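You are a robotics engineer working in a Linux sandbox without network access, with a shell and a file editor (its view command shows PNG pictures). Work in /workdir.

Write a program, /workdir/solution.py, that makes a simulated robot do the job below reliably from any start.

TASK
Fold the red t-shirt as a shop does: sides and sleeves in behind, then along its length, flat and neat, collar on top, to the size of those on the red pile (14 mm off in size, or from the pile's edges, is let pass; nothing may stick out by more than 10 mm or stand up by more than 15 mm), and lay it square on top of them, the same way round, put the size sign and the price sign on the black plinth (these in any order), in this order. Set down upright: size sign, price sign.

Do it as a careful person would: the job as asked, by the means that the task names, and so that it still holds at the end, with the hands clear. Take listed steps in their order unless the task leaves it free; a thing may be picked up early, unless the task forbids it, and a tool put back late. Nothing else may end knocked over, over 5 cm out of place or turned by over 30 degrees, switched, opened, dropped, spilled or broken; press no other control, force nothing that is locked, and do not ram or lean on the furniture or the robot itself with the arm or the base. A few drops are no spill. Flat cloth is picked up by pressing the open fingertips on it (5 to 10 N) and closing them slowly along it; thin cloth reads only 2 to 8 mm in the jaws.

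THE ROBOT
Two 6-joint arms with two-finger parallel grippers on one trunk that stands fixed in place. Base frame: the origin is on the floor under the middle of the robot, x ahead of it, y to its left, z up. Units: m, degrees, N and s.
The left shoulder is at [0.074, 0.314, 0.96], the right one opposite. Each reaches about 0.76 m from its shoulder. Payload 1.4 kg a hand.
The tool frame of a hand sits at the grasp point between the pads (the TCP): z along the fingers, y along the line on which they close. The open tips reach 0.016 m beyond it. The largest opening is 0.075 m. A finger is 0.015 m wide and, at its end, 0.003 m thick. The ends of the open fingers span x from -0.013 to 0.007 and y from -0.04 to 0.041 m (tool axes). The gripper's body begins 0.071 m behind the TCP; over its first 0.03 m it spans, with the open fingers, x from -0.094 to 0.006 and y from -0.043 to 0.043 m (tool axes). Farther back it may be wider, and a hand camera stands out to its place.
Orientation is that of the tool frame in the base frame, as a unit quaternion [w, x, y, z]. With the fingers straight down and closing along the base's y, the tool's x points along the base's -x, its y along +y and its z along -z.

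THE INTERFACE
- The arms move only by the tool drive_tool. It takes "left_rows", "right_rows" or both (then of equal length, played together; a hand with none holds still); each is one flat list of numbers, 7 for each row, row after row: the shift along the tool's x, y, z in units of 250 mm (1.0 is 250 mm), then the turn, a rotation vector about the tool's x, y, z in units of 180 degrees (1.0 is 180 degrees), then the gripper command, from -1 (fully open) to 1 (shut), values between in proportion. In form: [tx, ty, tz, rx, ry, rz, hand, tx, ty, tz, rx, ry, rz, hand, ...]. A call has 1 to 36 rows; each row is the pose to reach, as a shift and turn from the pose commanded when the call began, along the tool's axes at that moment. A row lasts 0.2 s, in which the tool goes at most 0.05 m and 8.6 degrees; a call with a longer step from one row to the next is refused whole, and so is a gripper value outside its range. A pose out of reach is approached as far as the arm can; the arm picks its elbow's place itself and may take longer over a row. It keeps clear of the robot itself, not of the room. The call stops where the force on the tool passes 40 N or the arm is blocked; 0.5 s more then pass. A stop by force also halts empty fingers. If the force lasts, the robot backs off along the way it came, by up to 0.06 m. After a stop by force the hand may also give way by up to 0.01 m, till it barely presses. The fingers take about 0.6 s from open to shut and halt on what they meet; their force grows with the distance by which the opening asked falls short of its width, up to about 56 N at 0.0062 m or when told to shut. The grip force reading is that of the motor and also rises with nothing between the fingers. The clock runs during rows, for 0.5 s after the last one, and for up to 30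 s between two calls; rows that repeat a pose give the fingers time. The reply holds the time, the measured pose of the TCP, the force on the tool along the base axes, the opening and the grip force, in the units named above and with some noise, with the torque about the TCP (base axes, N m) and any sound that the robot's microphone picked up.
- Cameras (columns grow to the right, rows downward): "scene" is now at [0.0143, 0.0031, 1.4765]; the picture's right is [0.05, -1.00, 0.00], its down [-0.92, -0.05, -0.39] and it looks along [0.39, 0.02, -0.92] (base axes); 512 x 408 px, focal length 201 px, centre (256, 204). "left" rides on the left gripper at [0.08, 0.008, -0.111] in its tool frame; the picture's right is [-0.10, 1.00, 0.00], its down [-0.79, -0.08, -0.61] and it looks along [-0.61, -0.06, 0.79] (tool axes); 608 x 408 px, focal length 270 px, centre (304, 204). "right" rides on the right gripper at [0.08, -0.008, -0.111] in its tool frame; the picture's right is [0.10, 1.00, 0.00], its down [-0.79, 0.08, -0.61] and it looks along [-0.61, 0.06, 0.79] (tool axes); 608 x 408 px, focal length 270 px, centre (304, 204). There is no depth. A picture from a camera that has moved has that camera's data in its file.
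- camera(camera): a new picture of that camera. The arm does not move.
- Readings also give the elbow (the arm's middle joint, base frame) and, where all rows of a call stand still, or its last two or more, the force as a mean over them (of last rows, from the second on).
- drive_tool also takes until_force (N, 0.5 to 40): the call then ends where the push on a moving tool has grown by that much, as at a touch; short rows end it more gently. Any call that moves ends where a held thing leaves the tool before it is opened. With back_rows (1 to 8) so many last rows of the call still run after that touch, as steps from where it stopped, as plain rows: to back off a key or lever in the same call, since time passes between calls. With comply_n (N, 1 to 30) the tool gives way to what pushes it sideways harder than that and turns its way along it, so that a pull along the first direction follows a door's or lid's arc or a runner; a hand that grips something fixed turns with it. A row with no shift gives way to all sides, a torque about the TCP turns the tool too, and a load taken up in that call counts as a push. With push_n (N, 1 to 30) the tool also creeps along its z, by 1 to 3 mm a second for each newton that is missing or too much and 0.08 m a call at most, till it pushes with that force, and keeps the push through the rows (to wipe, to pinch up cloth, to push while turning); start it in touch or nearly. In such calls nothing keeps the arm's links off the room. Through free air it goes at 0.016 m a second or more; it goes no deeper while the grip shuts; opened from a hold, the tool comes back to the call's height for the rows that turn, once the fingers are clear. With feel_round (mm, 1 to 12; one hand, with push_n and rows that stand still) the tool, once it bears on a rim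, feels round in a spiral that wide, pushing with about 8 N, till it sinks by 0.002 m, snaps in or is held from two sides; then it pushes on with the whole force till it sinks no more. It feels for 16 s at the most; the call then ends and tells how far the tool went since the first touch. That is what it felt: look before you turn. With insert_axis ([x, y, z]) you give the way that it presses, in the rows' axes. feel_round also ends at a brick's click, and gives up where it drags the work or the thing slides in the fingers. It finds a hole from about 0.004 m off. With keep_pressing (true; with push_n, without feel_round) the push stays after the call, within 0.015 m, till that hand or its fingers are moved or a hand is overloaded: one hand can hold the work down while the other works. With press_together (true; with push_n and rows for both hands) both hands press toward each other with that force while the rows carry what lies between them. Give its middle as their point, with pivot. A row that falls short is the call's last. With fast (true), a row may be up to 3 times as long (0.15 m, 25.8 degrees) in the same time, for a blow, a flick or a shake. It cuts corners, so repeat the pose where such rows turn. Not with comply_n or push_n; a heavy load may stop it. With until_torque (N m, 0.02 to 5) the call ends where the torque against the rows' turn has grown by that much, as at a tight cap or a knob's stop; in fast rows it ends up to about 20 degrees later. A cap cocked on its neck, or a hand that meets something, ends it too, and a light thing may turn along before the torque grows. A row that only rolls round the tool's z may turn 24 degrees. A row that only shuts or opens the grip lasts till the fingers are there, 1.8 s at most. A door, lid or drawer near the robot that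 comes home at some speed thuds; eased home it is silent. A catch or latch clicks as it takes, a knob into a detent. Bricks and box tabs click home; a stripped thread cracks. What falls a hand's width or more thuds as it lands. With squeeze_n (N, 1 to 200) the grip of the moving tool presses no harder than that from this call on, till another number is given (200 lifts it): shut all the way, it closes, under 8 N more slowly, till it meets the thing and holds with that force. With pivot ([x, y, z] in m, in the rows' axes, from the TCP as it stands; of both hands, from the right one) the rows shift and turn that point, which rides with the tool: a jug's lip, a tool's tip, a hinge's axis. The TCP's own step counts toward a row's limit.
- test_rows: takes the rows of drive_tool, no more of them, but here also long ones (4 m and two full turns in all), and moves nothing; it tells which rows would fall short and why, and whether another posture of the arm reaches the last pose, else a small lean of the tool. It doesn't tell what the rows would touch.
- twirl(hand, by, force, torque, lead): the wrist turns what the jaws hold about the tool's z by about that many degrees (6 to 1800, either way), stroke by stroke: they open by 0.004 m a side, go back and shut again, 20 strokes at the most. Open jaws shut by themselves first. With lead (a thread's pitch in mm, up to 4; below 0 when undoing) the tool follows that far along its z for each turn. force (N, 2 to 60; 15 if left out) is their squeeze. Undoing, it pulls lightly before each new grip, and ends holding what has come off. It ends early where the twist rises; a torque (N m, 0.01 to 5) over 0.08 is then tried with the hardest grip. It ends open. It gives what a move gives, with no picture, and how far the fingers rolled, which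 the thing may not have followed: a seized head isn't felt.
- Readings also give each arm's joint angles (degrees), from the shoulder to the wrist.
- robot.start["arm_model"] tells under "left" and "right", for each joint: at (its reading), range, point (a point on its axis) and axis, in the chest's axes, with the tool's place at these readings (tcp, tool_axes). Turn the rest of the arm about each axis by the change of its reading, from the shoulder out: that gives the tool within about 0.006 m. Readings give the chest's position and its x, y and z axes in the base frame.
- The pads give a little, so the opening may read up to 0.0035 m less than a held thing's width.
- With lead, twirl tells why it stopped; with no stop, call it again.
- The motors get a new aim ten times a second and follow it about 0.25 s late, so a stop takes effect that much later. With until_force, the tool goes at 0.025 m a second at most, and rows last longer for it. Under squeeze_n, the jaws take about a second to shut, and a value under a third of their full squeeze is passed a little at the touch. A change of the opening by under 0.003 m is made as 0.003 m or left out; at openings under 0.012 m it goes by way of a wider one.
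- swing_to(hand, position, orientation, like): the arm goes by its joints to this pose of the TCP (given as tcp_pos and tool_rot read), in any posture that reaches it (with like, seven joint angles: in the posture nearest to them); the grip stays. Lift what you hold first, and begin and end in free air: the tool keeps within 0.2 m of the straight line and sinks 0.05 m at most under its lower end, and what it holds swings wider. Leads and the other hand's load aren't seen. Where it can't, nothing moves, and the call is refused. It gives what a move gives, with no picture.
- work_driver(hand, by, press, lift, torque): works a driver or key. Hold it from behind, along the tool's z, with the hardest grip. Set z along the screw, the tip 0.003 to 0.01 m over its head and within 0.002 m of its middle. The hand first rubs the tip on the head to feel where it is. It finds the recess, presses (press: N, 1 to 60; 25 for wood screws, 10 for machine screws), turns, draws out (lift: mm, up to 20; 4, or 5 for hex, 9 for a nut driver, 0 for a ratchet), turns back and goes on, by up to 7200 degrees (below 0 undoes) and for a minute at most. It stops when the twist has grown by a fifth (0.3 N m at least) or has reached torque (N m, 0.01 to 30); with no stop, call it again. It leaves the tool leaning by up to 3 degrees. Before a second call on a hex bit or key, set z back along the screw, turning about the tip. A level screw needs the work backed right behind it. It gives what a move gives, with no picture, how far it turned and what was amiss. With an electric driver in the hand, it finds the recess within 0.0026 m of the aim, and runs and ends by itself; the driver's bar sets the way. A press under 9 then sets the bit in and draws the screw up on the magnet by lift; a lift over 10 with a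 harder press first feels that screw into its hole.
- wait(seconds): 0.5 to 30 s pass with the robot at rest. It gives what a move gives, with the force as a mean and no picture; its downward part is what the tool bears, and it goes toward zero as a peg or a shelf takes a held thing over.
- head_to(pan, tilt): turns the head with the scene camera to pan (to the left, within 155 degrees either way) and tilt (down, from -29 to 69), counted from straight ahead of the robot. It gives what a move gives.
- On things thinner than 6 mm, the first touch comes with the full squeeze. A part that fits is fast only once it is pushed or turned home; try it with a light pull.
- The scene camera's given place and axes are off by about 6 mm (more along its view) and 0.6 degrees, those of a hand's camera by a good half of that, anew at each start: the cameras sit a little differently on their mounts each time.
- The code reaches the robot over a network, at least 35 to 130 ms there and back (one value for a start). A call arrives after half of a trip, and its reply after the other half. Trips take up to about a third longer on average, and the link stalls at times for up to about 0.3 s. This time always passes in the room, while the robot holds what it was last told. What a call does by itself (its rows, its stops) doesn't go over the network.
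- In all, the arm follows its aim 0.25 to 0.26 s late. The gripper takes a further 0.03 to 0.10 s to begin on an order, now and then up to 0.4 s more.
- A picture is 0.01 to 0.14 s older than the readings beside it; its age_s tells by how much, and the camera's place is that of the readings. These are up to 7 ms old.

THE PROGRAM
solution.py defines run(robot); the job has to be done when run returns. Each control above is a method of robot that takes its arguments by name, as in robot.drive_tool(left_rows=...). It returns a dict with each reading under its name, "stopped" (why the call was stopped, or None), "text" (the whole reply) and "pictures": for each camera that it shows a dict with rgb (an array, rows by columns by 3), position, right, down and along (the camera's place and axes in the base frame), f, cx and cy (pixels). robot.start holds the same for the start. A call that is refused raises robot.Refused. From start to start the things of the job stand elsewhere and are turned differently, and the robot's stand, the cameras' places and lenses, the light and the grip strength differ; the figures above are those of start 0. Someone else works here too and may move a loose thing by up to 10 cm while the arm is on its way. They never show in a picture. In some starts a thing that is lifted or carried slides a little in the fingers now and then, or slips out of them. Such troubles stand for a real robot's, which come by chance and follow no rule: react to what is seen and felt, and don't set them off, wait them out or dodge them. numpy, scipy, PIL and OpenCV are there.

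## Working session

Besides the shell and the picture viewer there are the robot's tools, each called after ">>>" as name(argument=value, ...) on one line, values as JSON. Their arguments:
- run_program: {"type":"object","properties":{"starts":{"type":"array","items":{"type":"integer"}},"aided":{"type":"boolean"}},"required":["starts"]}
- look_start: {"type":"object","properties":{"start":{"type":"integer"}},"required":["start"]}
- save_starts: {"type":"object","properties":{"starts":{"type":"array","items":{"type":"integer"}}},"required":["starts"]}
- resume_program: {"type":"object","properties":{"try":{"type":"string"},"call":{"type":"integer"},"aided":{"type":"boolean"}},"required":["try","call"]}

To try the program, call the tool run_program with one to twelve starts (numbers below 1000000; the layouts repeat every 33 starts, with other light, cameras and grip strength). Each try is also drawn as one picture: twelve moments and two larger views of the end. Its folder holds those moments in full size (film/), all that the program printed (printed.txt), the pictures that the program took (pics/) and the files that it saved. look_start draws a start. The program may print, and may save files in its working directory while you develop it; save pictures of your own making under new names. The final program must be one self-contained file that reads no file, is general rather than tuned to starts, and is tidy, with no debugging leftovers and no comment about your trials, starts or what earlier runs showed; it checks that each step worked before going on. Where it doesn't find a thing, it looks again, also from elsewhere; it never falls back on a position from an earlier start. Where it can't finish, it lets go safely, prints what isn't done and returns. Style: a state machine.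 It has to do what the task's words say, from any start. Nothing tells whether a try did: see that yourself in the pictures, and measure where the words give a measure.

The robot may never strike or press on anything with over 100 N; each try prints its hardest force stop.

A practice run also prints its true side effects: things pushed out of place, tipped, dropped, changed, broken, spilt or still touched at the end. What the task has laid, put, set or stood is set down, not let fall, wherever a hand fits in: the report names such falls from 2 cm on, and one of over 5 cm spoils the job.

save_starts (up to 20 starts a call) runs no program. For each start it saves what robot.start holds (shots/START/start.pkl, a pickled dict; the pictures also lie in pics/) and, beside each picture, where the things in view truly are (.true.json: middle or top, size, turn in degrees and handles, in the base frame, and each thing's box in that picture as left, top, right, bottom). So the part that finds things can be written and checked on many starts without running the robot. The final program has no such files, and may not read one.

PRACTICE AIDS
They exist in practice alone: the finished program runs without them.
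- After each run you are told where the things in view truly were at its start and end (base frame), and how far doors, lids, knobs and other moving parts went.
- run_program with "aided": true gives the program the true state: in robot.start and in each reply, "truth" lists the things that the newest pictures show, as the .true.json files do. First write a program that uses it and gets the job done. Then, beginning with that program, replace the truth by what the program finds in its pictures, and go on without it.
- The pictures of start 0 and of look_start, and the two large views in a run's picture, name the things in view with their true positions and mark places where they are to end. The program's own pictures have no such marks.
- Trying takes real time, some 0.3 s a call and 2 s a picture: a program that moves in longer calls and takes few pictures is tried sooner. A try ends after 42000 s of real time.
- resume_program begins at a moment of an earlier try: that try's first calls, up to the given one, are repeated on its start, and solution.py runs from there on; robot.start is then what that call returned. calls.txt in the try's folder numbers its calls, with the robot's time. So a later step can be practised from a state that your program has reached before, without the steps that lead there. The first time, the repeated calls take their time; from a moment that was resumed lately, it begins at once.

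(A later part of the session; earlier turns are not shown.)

```bash
cd /workdir && sed -n 620,1150p solution.py
```

```text
        if camera == "scene":
            return view.corrected(self.mount[camera])
        return view.corrected(self.mount[camera], self.error(camera, *pose), pose[0])

    def fit(self, shots, shirt):
        """Adjusts all errors till every shot (camera, view, pose) shows the open shirt in one place.

        Gives the shirt's frame and the share of each shot's edge points that fit.
        """
        blocks = [self.arm["left"], self.mount["left"], self.arm["right"], self.mount["right"], self.mount["scene"]]
        columns = {"left": np.arange(19), "right": np.arange(19, 38), "scene": np.arange(38, 44)}
        mean = np.r_[ARM_MEAN, np.zeros(6), ARM_MEAN, np.zeros(12)]
        spread = np.r_[ARM_SPREAD, MOUNT_SPREAD, ARM_SPREAD, MOUNT_SPREAD, 0.015, 0.015, 0.02, 0.012, 0.012, 0.012]
        edges = [view.cloth_edges() for _, view, _ in shots]
        edges = [e[::len(e) // 250 + 1] for e in edges]
        fingers = {}
        for hand in HANDS:
            own = [shot for shot in shots if shot[0] == hand]
            _, view, (pos, rot) = own[0]
            ends = pos + FINGER_ENDS @ rot.T
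            fingers[hand] = view, ends, find_finger_ends([shot[1] for shot in own], view.project(ends))

        for scale in (20, 15, 10, 6, 4, 2, 1.5, 1, 0.7, 0.7, 0.7, 0.7):
            normal = np.diag(np.r_[spread**-2, 1, 1, 1])
            pull = np.r_[(mean - np.concatenate(blocks)) / spread**2, 0, 0, 0]
            shares = []
            for (camera, raw, pose), pixels in zip(shots, edges):
                view = self.view(camera, raw, pose)
                points = view.lift(pixels, CLOTH)
                local = shirt.local(points)
                offset, outward, distance = polygon_offsets(local, SHIRT)
                rays = points - view.origin
                slope = outward @ shirt.axes[:, :2].T
                slope[:, 2] = -(slope * rays).sum(1) / rays[:, 2]
                about = view.origin if pose is None else pose[0]
                model = mount_model(view, about)
                if pose is not None:
                    model = np.hstack([Posture(camera, *pose).error_model(), model])
                rows = np.zeros((len(points), 47))
                rows[:, columns[camera]] = np.hstack([slope, np.cross(points - about, slope)]) @ model
                rows[:, 44:] = np.column_stack([-outward, outward[:, 0] * local[:, 1] - outward[:, 1] * local[:, 0]])
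                per_metre = view.focal / (rays @ view.axes[:, 2]) / np.linalg.norm(slope, axis=1)
                near = (distance < 0.04) & off_cuffs(local)
                weight = 0.1 * near * per_metre**2 / (1 + (offset * per_metre / scale) ** 2)
                normal += rows.T @ (rows * weight[:, None])
                pull -= rows.T @ (weight * offset)
                shares.append((distance < 0.004).sum() / max(near.sum(), 30))
            for hand, (raw, ends, pixels) in fingers.items():
                miss = (raw.corrected(self.mount[hand]).project(ends) - pixels).ravel()
                rows = np.zeros((4, 47))
                for k, nudge in enumerate(np.eye(6) * 1e-4):
                    nudged = (raw.corrected(self.mount[hand] + nudge).project(ends) - pixels).ravel()
                    rows[:, columns[hand][13 + k]] = (nudged - miss) / 1e-4
                weight = 1 / (1 + (np.abs(miss).max() / (3 * scale + 3)) ** 2)
                normal += weight * rows.T @ rows
                pull -= weight * rows.T @ miss
            step = np.linalg.solve(normal, pull)
            for block, change in zip(blocks, np.split(step, (13, 19, 32, 38, 44))):
                block += change
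            shirt = shirt.moved(step[44], step[45], np.degrees(step[46]))
        return shirt, np.array(shares)


# ---------------------------------------------------------------- arms

ROW_SECONDS, ROW_SHIFT, ROW_TURN, MAX_ROWS = 0.2, 0.045, 7.5, 36
PARK = vec(65, 15, 85, 78, 0, 0)


class Arms:
    """Moves the fingertips in the calibrated frame."""

    def __init__(self, robot):
        self.robot = robot
        self.calibration = Calibration()
        self.reading = robot.wait(seconds=0.5)
        self.aim = {hand: self.read_pose(hand) for hand in HANDS}
        self.opening = {hand: self.width(hand) for hand in HANDS}

    def read_pose(self, hand):
        w, x, y, z = self.reading[hand + "_tool_rot"]
        return np.array(self.reading[hand + "_tcp_pos"], float), Rotation.from_quat([x, y, z, w]).as_matrix()

    def width(self, hand):
        return self.reading[hand + "_gripper_width"]

    def tip(self, hand, pose=None):
        """Where the fingertips are, and the tool's attitude."""
        pos, rot = self.calibration.to_true(hand, *(pose or self.read_pose(hand)))
        return pos + rot @ TIP, rot

    def target(self, hand):
        """Where the fingertips were last sent."""
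        return self.tip(hand, self.aim[hand])

    def shot(self, camera):
        view = View(self.robot.camera(camera=camera)["pictures"][camera])
        return camera, view, None if camera == "scene" else self.read_pose(camera)

    def look(self, camera):
        return self.calibration.view(*self.shot(camera))

    def turn_head(self, pan, tilt):
        self.reading = self.robot.head_to(pan=pan, tilt=tilt)

    def play(self, rows, **options):
        """Plays each hand's rows of (position, attitude, opening), given as the readings count them."""
        for first in range(0, len(next(iter(rows.values()))), MAX_ROWS):
            arguments = {}
            for hand, own in rows.items():
                part, (start, axes) = own[first:first + MAX_ROWS], self.aim[hand]
                arguments[hand + "_rows"] = np.concatenate(
                    [np.r_[(pos - start) @ axes / 0.25, log_turn(axes.T @ rot) / np.pi,
                           np.clip(1 - 2 * opening / FULL_OPEN, -1, 1)] for pos, rot, opening in part]).tolist()
                self.aim[hand], self.opening[hand] = part[-1][:2], part[-1][2]
            self.reading = self.robot.drive_tool(**arguments, **options)
            if self.reading["stopped"] or not all(self.arrived(hand) for hand in rows):
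                self.aim.update({hand: self.read_pose(hand) for hand in rows})
                return False
        return True

    def arrived(self, hand):
        """Whether the hand is near its aim, after some time to catch up."""
        for _ in range(3):
            (pos, rot), (aim, axes) = self.read_pose(hand), self.aim[hand]
            if np.linalg.norm(pos - aim) < 0.045 and np.linalg.norm(log_turn(rot.T @ axes)) < 0.25:
                return True
            self.reading = self.robot.wait(seconds=0.5)
        return False

    def follow(self, paths, opening=None, speed=0.15, **options):
        """Takes each hand's fingertips straight through poses of (tip, attitude); the opening changes on the way."""
        stations = {hand: [self.aim[hand]] + [self.calibration.to_read(hand, tip - rot @ TIP, rot) for tip, rot in path]
                    for hand, path in paths.items()}
        legs = {hand: [(pos, rot, to - pos, log_turn(rot.T @ to_rot)) for (pos, rot), (to, to_rot) in zip(own, own[1:])]
                for hand, own in stations.items()}
        counts = np.ceil(np.max([[max(np.linalg.norm(shift) / min(speed * ROW_SECONDS, ROW_SHIFT),
                                      np.degrees(np.linalg.norm(twist)) / ROW_TURN, 1) for _, _, shift, twist in own]
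                                 for own in legs.values()], axis=0))
        rows = {}
        for hand, own in legs.items():
            poses = [(pos + shift * f, rot @ exp_turn(twist * f))
                     for (pos, rot, shift, twist), count in zip(own, counts) for f in np.arange(1, count + 1) / count]
            first = self.opening[hand]
            openings = np.linspace(first, first if opening is None else opening, len(poses) + 1)[1:]
            rows[hand] = [(*pose, width) for pose, width in zip(poses, openings)]
        return self.play(rows, **options)

    def move(self, hand, tip, rot=None, **options):
        return self.follow({hand: [(tip, self.target(hand)[1] if rot is None else rot)]}, **options)

    def shift(self, steps, **options):
        """Moves each hand by its step, leaning it where the arm is too short."""
        paths = {}
        for hand, step in steps.items():
            tip, rot = self.target(hand)
            tips = [tip + step * f for f in np.linspace(0, 1, int(np.linalg.norm(step) / 0.03) + 2)[1:]]
            paths[hand] = [(t, lean_to_reach(hand, t, rot)) for t in tips]
        longest = max(map(len, paths.values()))
        return self.follow({hand: path + path[-1:] * (longest - len(path)) for hand, path in paths.items()}, **options)

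    def trim(self, hand, tip, within=0.0015, **options):
        """Takes out what the soft joints fall short of `tip`."""
        for _ in range(3):
            miss = tip - self.tip(hand)[0]
            if np.linalg.norm(miss) < within:
                break
            self.move(hand, self.target(hand)[0] + np.clip(miss, -0.006, 0.006), **options)

    def catch_up(self, hands):
        """Brings fingertips that trail on the table to their aim: goes beyond it by as much, and back."""
        paths = {}
        for hand in hands:
            aim, rot = self.target(hand)
            beyond = aim + np.clip(aim - self.tip(hand)[0], -0.025, 0.025) * (1, 1, 0)
            paths[hand] = [(beyond, lean_to_reach(hand, beyond, rot, slack=0.008))] * 3 + [(aim, rot)]
        return self.follow(paths, speed=0.07)

    def bear_down(self, hands, force):
        """Presses on the table till both the force reading and the give of the soft arm come up to this force."""
        for _ in range(3):
            steps = {}
            for hand in hands:
                tip, aim = self.tip(hand)[0], self.target(hand)[0]
                stiffness = np.interp(np.linalg.norm((tip - arm_base(hand))[:2]), (0.35, 0.6), (2300, 900))
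                borne = min(stiffness * (tip[2] - aim[2]), self.reading[hand + "_force"][2])
                steps[hand] = np.clip((borne - force) / stiffness, -0.005, 0.005)
            if max(map(abs, steps.values())) < 0.001:
                break
            self.follow({hand: [(self.target(hand)[0] + step * UP, self.target(hand)[1])]
                         for hand, step in steps.items()})

    def grip(self, hands, opening, rows=1, **options):
        return self.play({hand: [(*self.aim[hand], opening)] * rows for hand in hands}, **options)

    def height(self, hand):
        return self.tip(hand)[0][2] - TABLE

    def rise(self, hands, height, **options):
        """Lifts the fingertips to `height` over the table."""
        return self.shift({hand: UP * max(height - self.height(hand), 0) for hand in hands}, **options)

    def swing(self, hand, joints, opening=None):
        """Goes to a posture by the joints, keeping above the things on the table."""
        start = Posture(hand, *self.aim[hand]).joints
        ends = [self.aim[hand][0][2], forward(hand, joints)[0][2]]
        for count in range(2, 200):
            fractions = np.linspace(0, 1, count)
            poses = []
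            for f in (fractions + 0.5 - 0.5 * np.cos(np.pi * fractions)) / 2:
                posture = start + (joints - start) * f
                while forward(hand, posture)[0][2] < min(min(ends) + 0.1 * np.sin(np.pi * f), TABLE + 0.16) - 0.002:
                    posture[1] -= 0.25
                poses.append(forward(hand, posture))
            if all(np.linalg.norm(a[0] - b[0]) < ROW_SHIFT and np.degrees(np.linalg.norm(log_turn(a[1].T @ b[1])))
                   < ROW_TURN for a, b in zip(poses, poses[1:])):
                break
        opening = self.opening[hand] if opening is None else opening
        if not self.play({hand: [(*pose, opening) for pose in poses[1:]]}):
            raise Failed(f"the {hand} arm was stopped on its way")

    def travel(self, hand, tip, rot, opening=None):
        posture = Posture(hand, *self.calibration.to_read(hand, tip - rot @ TIP, rot))
        if not posture.reachable(0.005, JOINT_RANGES):
            raise Failed(f"the {hand} hand can't reach {np.round(tip, 2)}")
        self.swing(hand, posture.joints, opening)

    def park(self, hand):
        """Takes the hand aside. There it hangs free, so it shows whether the robot has the same aim as the program."""
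        for _ in range(3):
            self.swing(hand, PARK * (SIGN[hand], 1, 1, 1, 1, 1))
            if np.linalg.norm(self.read_pose(hand)[0] - self.aim[hand][0]) < 0.008:
                break
            self.aim[hand] = self.read_pose(hand)


# ---------------------------------------------------------------- handling cloth

PINCH_OPENING, PINCH_FORCE = 0.03, 10
SCOOP = 7.5  # the lean that puts the outer finger on the table while the inner one is on several layers
HOLDS_CLOTH, HOLDS_LAYERS = 0.001, 0.0022  # the jaws read more than this with cloth, or folded cloth, between them


def holding(arms, hands, least=HOLDS_CLOTH):
    return all(arms.width(hand) > least for hand in hands)


def pinch(arms, grips, opening=PINCH_OPENING, least=HOLDS_CLOTH):
    """Sets one fingertip on the cloth and one beside its edge, and draws the outer one to the inner one.

    Each hand's grip is a point on the edge, the direction into the cloth and the hand's attitude. If a hand catches
    less than `least`, the hands back off the table, where opening would rumple the cloth.
    """
    middles = {hand: edge + inward * (opening / 2 - 0.004) for hand, (edge, inward, _) in grips.items()}
    for hand, (_, _, rot) in grips.items():
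        arms.travel(hand, middles[hand] + 0.05 * UP, rot, opening)
    for height, speed in ((0.008, 0.08), (-0.001, 0.03)):
        arms.follow({hand: [(middles[hand] + height * UP, rot)] for hand, (_, _, rot) in grips.items()}, speed=speed)
    arms.bear_down(list(grips), PINCH_FORCE)
    stages = [*np.arange(0.0055, 0.75 * opening, 0.0055) / opening, 1, 1]
    arms.play({hand: [(arms.aim[hand][0] + inward * opening / 2 * min(1.2 * shut + 0.1, 1), arms.aim[hand][1],
                       opening * (1 - shut)) for shut in stages] for hand, (_, inward, _) in grips.items()})
    if not holding(arms, grips, least):
        arms.shift({hand: 0.018 * UP - 0.008 * inward for hand, (_, inward, _) in grips.items()}, speed=0.06)
        raise Failed("the fingers caught too little cloth")


def carry(arms, paths, speed):
    if not arms.follow(paths, speed=speed) or not holding(arms, paths):
        raise Failed("the cloth did not come along")


def smooth_out(arms, hands, direction, height, stroke):
    """Lets go and brushes on over the cloth, which lays the pinched edge flat."""
    arms.shift({hand: UP * (height - arms.height(hand)) for hand in hands}, opening=PINCH_OPENING)
    for _ in range(2):
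        arms.shift({hand: UP * np.clip(height - arms.height(hand), -0.004, 0.004) + direction * stroke / 2
                    for hand in hands}, speed=0.06)
    arms.rise(hands, height + 0.07)


def press_and_drag(arms, holds, frames, opening=0.04, depth=0.003, above=0.025):
    """Presses the open fingertips on the cloth and slides it over the table through the frames.

    Each hand's hold is a place and a heading in those frames, and a lean to the side.
    """
    paths = {hand: [] for hand in holds}
    for frame, (hand, (u, v, heading, side)) in itertools.product(frames, holds.items()):
        tip = frame.at(u, v, -depth)
        rot = lean_to_reach(hand, tip + 0.01 * UP, attitude(frame.yaw + heading, 0, side), slack=0.018)
        paths[hand].append((tip + UP * abs(rot[2, 1]) * opening / 2, rot))

    def over_start(hand, height):
        tip, rot = paths[hand][0]
        return tip + height * UP, lean_to_reach(hand, tip + height * UP, rot, slack=0.016)

    for hand in sorted(holds, key=lambda hand: paths[hand][0][0][0]):
        if np.linalg.norm(arms.tip(hand)[0] - paths[hand][0][0]) > 0.15:
            arms.travel(hand, *over_start(hand, above + 0.045), opening)
    for height, speed in ((above + 0.045, 0.1), (above, 0.08), (0, 0.04)):
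        arms.follow({hand: [over_start(hand, height)] for hand in holds}, speed=speed)
    if not (arms.follow({hand: path[1:] for hand, path in paths.items()}, speed=0.07) and arms.catch_up(holds)):
        raise Failed("the hands were stopped while sliding the t-shirt")
    arms.rise(list(holds), above + 0.045)


# ---------------------------------------------------------------- the folds

CUFF_SLANT = bearing(CUFF_TOP - CUFF_LOW)
CORNER_FOLD = {"left": 0.08, "right": 0.069}  # how far from the shirt's middle the side folds are laid
SLEEVE_FOLD = {"left": 0.075, "right": 0.07}
CUFF_SHARE, SLEEVE_SHIFT = 0.7, (0.006, 0.018)
LENGTH_FOLD = 0.155  # how far from the hem the cross fold is laid
SHOULDER_GRIP = {"left": 0.003, "right": 0.0055}  # how far outside a shoulder's corner the fingertips close
STRIP_LENGTH = STRIP[:, 0].max()
HEM_REACH = 0.6  # the farthest x to which the hands can bring the shoulders
LAY_GRIP, LAY_OPENING = (0.085, 0.053), 0.066  # where the package's edge is pinched, and the opening for it
LAY_SPREAD = LAY_GRIP[1] + 0.002  # keeps the cloth taut between the hands
LAY_ALLOWANCE = (0.005, -0.002)  # for the way that the cloth settles as it is laid down
LAY_TILT = {"left": 36, "right": 30}

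# The ways of the hands, ahead and up, that lift the package till it hangs and that lay it down again.
LIFT_PATH = ((-0.002, 0.02), (-0.007, 0.05), (-0.022, 0.082), (-0.04, 0.12), (-0.07, 0.155), (-0.11, 0.17))
LAY_PATH = ((-0.146, 0.167), (-0.137, 0.137), (-0.096, 0.106), (-0.05, 0.065), (-0.018, 0.034), (0, 0.018))
BRUSH_PATH = ((0.051, PINCH_OPENING), (0.074, 0.07), (0.087, 0.04))  # ahead of the middle, and the opening
PATS = ((0.047, 0.05), (0.003, 0.058), (-0.045, 0.054), (-0.022, 0.05))


def flap_path(arms, hand, shirt, goal, top, headings, count):
    """The arc on which the hand turns a pinched flap over to the goal, given as for the shirt's left side."""
    sign = SIGN[hand]
    start = shirt.local(arms.tip(hand)[0]) * (1, sign)
    tilt, path = np.degrees(np.arccos(-arms.target(hand)[1][2, 2])), []
    for share in np.linspace(0, 1, count + 1)[1:]:
        over = (1 - np.cos(np.pi * share)) / 2
        u, v = start + (goal - start) * (share, over)
        tip = shirt.at(u, sign * v, top * np.sin(np.pi * share) + 0.017 * share)
        yaw = shirt.yaw + sign * np.interp(over, (0, 1), headings)
        tilt = max(tilt, least_tilt(hand, tip, yaw, 0.016 + 0.004 * share))
        path.append((tip, attitude(yaw, tilt)))
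    return path


def fold_corner(arms, hand, shirt):
    """Turns the corner of the hem over, which begins the side fold."""
    sign, fold, rot = SIGN[hand], CORNER_FOLD[hand], attitude(shirt.yaw)
    inward = -sign * rot[:, 1]
    pinch(arms, {hand: (shirt.at(0.022, sign * HEM_CORNER[1]), inward, rot)})
    u, v = shirt.local(arms.tip(hand)[0]) * (1, sign)
    carry(arms, {hand: flap_path(arms, hand, shirt, vec(u, 2 * fold - v), 0.6 * (v - fold), (0, 0), 8)}, 0.08)
    smooth_out(arms, (hand,), inward, 0.013, 0.03)


def find_sleeve(view, shirt, sign):
    """The frame in which the open shirt's outline fits one sleeve, which may have swung about its shoulder."""
    points = view.lift(view.cloth_edges(), CLOTH)
    u, v = (shirt.local(points) * (1, sign)).T
    points, shoulder = points[(u > 0.12) & (np.abs(v - 0.19) < 0.07)], SHOULDER * (1, sign)
    fits = [fit_outline(points, shirt.moved(*shoulder, sign * swing).moved(*-shoulder), SHIRT,
                        lambda local: (sign * local[:, 1] > 0.148) & (local[:, 0] > 0.18), (0.01, 0.005, 0.002))
            for swing in (0, 10, 20)]
    sleeve, count = max(fits, key=lambda fit: fit[1])
    if count < 25:
        raise Failed("the sleeve does not lie open")
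    return sleeve


def fold_sleeve(arms, hand, shirt, sleeve):
    """Turns the sleeve and the rest of its side over."""
    sign, fold = SIGN[hand], SLEEVE_FOLD[hand]
    cuff = sleeve.at(*(CUFF_LOW + CUFF_SHARE * (CUFF_TOP - CUFF_LOW)) * (1, sign))
    far = np.linalg.norm((cuff - arm_base(hand))[:2])
    yaw = sleeve.yaw + sign * (CUFF_SLANT - np.interp(far, (0.5, 0.56), (0, 20)))
    inward = -sign * attitude(yaw)[:, 1]
    tilt = max(least_tilt(hand, cuff + step, yaw) for step in (0.05 * UP, PINCH_OPENING * inward - 0.01 * UP))
    pinch(arms, {hand: (cuff, inward, attitude(yaw, tilt))})
    u, v = sleeve.local(arms.tip(hand)[0]) * (1, sign)
    headings = (sign * (yaw - shirt.yaw), -CUFF_SLANT)
    path = flap_path(arms, hand, shirt, vec(u, 2 * fold - v) + SLEEVE_SHIFT, 0.55 * (v - fold), headings, 12)
    carry(arms, {hand: path}, 0.1)
    smooth_out(arms, (hand,), -sign * path[-1][1][:, 1], 0.013 if hand == "left" else 0.016, 0.05)


def check_side(view, shirt, sign, length):
    """Makes sure that a side of the shirt lies folded in over this length from the hem."""
    u, v = (shirt.local(view.lift(view.cloth_edges(), FOLD_EDGE)) * (1, sign)).T
    v = v[(u > 0.008) & (u < length) & (v > 0.03) & (v < 0.16)]
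    if len(v) < 3 or np.percentile(v, 90) > 0.118:
        raise Failed("the side did not stay folded")


def quarter_turn(arms, strip, goal):
    """Turns the strip to the left: half way to the goal, or from there to the goal."""
    start, end = strip.moved(STRIP_LENGTH / 2, 0), goal.moved(STRIP_LENGTH / 2, 0)
    if end.yaw - start.yaw > 110:
        holds, end = {"left": (0.115, 0.02, -15, 0), "right": (-0.115, -0.045, -60, 0)}, start.towards(end, 0.5)
    else:
        holds = {"left": (0.115, -0.02, -122, -8), "right": (-0.11, -0.04, -165, 0)}
    press_and_drag(arms, holds, start.way_to(end))


def shoulder_corner(view, strip, sign):
    points = strip.local(view.lift(view.cloth_edges(), FOLD_EDGE)) * (1, sign)
    points = points[(np.abs(points - (0.32, 0.081)) < (0.06, 0.029)).all(1)]
    if len(points) < 5:
        raise Failed("a shoulder of the t-shirt is hidden")
    outward = points.sum(1)
    return strip.at(*points[outward > outward.max() - 0.003].mean(0) * (1, sign))


def fold_across(arms, view, strip):
    """Takes the strip, whose collar points at the robot, by the shoulders and lays them on the hem.

    Gives the frame of the package that this makes.
    """
    tilt, grips, yaws = 32, {}, {}
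    for hand in HANDS:
        corner, yaw = shoulder_corner(view, strip, -SIGN[hand]), strip.yaw + SIGN[hand] * 58
        roll = Posture(hand, corner, attitude(yaw, tilt)).joints[5]
        yaw += roll - np.clip(roll, -105, 105)
        rot, yaws[hand] = attitude(yaw, tilt, SIGN[hand] * SCOOP), (yaw, strip.yaw + SIGN[hand] * 130)
        ahead, left, _ = turn("z", yaw).T
        grips[hand] = (corner - SHOULDER_GRIP[hand] * ahead, SIGN[hand] * left, rot)
    pinch(arms, grips, 0.034, HOLDS_LAYERS)
    held = {hand: strip.local(arms.tip(hand)[0]) - (0, SIGN[hand] * 0.004) for hand in HANDS}
    pull = strip.origin[0] - HEM_REACH
    if pull > 0.005:
        way = ((0.2 * pull, 0.012), (pull, 0.025))
        carry(arms, {hand: [(strip.at(u + back, v, z), grips[hand][2]) for back, z in way]
                     for hand, (u, v) in held.items()}, 0.08)
        strip = strip.moved(pull, 0)
    paths = {hand: [] for hand in HANDS}
    for over, (hand, (u, v)) in itertools.product((1 - np.cos(np.linspace(0, np.pi, 17)[1:])) / 2, held.items()):
        height = np.interp(over, (0, 0.03, 0.12, 0.85, 1), (0.02, 0.045, 0.075, 0.075, 0.03))
        tip = strip.at(u + 2 * (LENGTH_FOLD - u) * over, v, height)
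        rot = attitude(np.interp(over, (0, 1), yaws[hand]), tilt)
        paths[hand].append((tip, lean_to_reach(hand, tip, rot, slack=0.016)))
    carry(arms, paths, 0.12)
    smooth_out(arms, HANDS, -strip.axes[:, 0], 0.027, 0.035)
    return strip.moved(LENGTH_FOLD - LENGTH / 2, 0, -180)


def shift_package(arms, hand, package, goal):
    """Slides the package over the table, with the hand leaning ahead only, so that both fingers bear."""
    frames = [frame.moved(-0.008, 0) for frame in package.way_to(goal)]
    for tilt, heading in itertools.product(range(0, 46, 3), sorted(range(-90, 91, 10), key=abs)):
        if all(reachable(hand, frame.at(0, 0, 0.01), attitude(frame.yaw + heading, tilt), 0.02) for frame in frames):
            break
    else:
        raise Failed(f"the {hand} hand can't reach the folded t-shirt")
    path = [(frame.at(0, 0, -0.001), attitude(frame.yaw + heading, tilt)) for frame in frames]
    tip, rot = path[0]
    arms.travel(hand, tip + 0.08 * UP, lean_to_reach(hand, tip + 0.08 * UP, rot, slack=0.016), FULL_OPEN)
    for height, speed in ((0.035, 0.08), (0, 0.04)):
        arms.move(hand, tip + height * UP, rot, speed=speed)
    if not (arms.follow({hand: path[1:]}, speed=0.07) and arms.catch_up([hand])):
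        raise Failed("the hand was stopped while sliding the t-shirt")
    arms.rise([hand], 0.08)


def lay_pose(hand, frame, u, v, z, scoop=0.0):
    """A hand's pose at its side of a folded shirt, closing along the shirt's length."""
    tip = frame.at(u, SIGN[hand] * v, z)
    rot = frame.axes @ turn("y", scoop) @ attitude(-90 * SIGN[hand], LAY_TILT[hand])
    return tip, lean_to_reach(hand, tip, rot, most=65, slack=0.016)


def hem_left_behind(arms, hand, package):
    """Whether cloth hangs out ahead of the fingers, under them."""
    view = arms.look(hand)
    steps = np.array([[(ahead, 0, -down) for ahead in (0.015, 0.02, 0.025)] for down in (0.02, 0.03, 0.04)])
    return view.sample(view.red_mask().astype(np.float32), arms.tip(hand)[0] + steps @ package.axes.T).mean() > 0.4


def lift_package(arms, package, opening):
    """Takes the package by shoulders and hem and lifts it till it hangs. Gives the u at which each hand holds it."""
    u, v = LAY_GRIP
    pinch(arms, {hand: (package.at(u, SIGN[hand] * v), -package.axes[:, 0],
                        lay_pose(hand, package, u - opening / 2, v, 0.05, SCOOP)[1]) for hand in HANDS}, opening)
    held = {hand: package.local(arms.tip(hand)[0])[0] for hand in HANDS}
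    paths = {hand: [lay_pose(hand, package, held[hand] + ahead, LAY_SPREAD, z, SCOOP * (z < 0.1))
                    for ahead, z in LIFT_PATH] for hand in HANDS}
    arms.follow({hand: path[:3] for hand, path in paths.items()}, speed=0.1)
    if not holding(arms, HANDS, HOLDS_LAYERS) or any(hem_left_behind(arms, hand, package) for hand in HANDS):
        arms.follow({hand: path[1::-1] for hand, path in paths.items()}, speed=0.1)
        smooth_out(arms, HANDS, package.axes[:, 0], 0.02, 0.04)
        raise Failed("the fingers did not catch all the layers")
    carry(arms, {hand: path[3:] for hand, path in paths.items()}, 0.1)
    return held


def overhang(view, pile):
    """How far the shirt's fold, which is brighter than the side of the pile, hangs over the pile's near edge."""
    us = np.arange(-0.115, -0.07, 0.001)
    points = np.array([[pile.at(u, v, PILE_TOP + 0.017) for v in np.linspace(-0.04, 0.04, 21)] for u in us])
    steps = ndimage.gaussian_filter1d(view.sample(view.rgb.astype(np.float32), points).mean((1, 2)), 2, order=1)
    borders = us[(steps == ndimage.maximum_filter1d(steps, 7)) & (steps > 0.4 * steps.max())]
    return -LENGTH / 2 - borders[-1] if len(borders) else 0.0


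def lay_on_pile(arms, held, pile):
    """Hangs the package over the pile's near edge, lays it down from there and draws it flush with that edge."""
    aim = pile.moved(*LAY_ALLOWANCE)

    def carry_along(way, speed):
        carry(arms, {hand: [lay_pose(hand, aim, u + ahead, LAY_SPREAD, PILE_TOP + z) for ahead, z in way]
                     for hand, u in held.items()}, speed)

    carry_along(LAY_PATH[:1], 0.1)
    carry_along(LAY_PATH[1:], 0.08)
    excess = overhang(arms.look("scene"), pile)
    if excess > 0.004:
        carry_along([(min(excess, 0.02), LAY_PATH[-1][1])], 0.04)
    brush_out(arms, aim)


def brush_out(arms, pile):
    """Lets go and draws the shoulders out between the fingers, which then open wide, lest they drag the cloth along."""
    arms.grip(HANDS, PINCH_OPENING, 2)
    for u, opening in BRUSH_PATH:
        ends = {hand: lay_pose(hand, pile, u, LAY_SPREAD, PILE_TOP + 0.024) for hand in HANDS}
        arms.follow({hand: [(tip + UP * abs(rot[2, 1]) * opening / 2, rot)] for hand, (tip, rot) in ends.items()},
                    opening, speed=0.05)
    arms.rise(HANDS, PILE_TOP + 0.06)


def pat_down(arms, pile):
    """Presses the bulges out of the collar and the folds of the shirt on the pile."""
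    arms.grip(HANDS, 0.046)
    for u, v in PATS:
        arms.follow({hand: [lay_pose(hand, pile, u, v, PILE_TOP + z) for z in (0.05, 0.004, 0.004, 0.05)]
```

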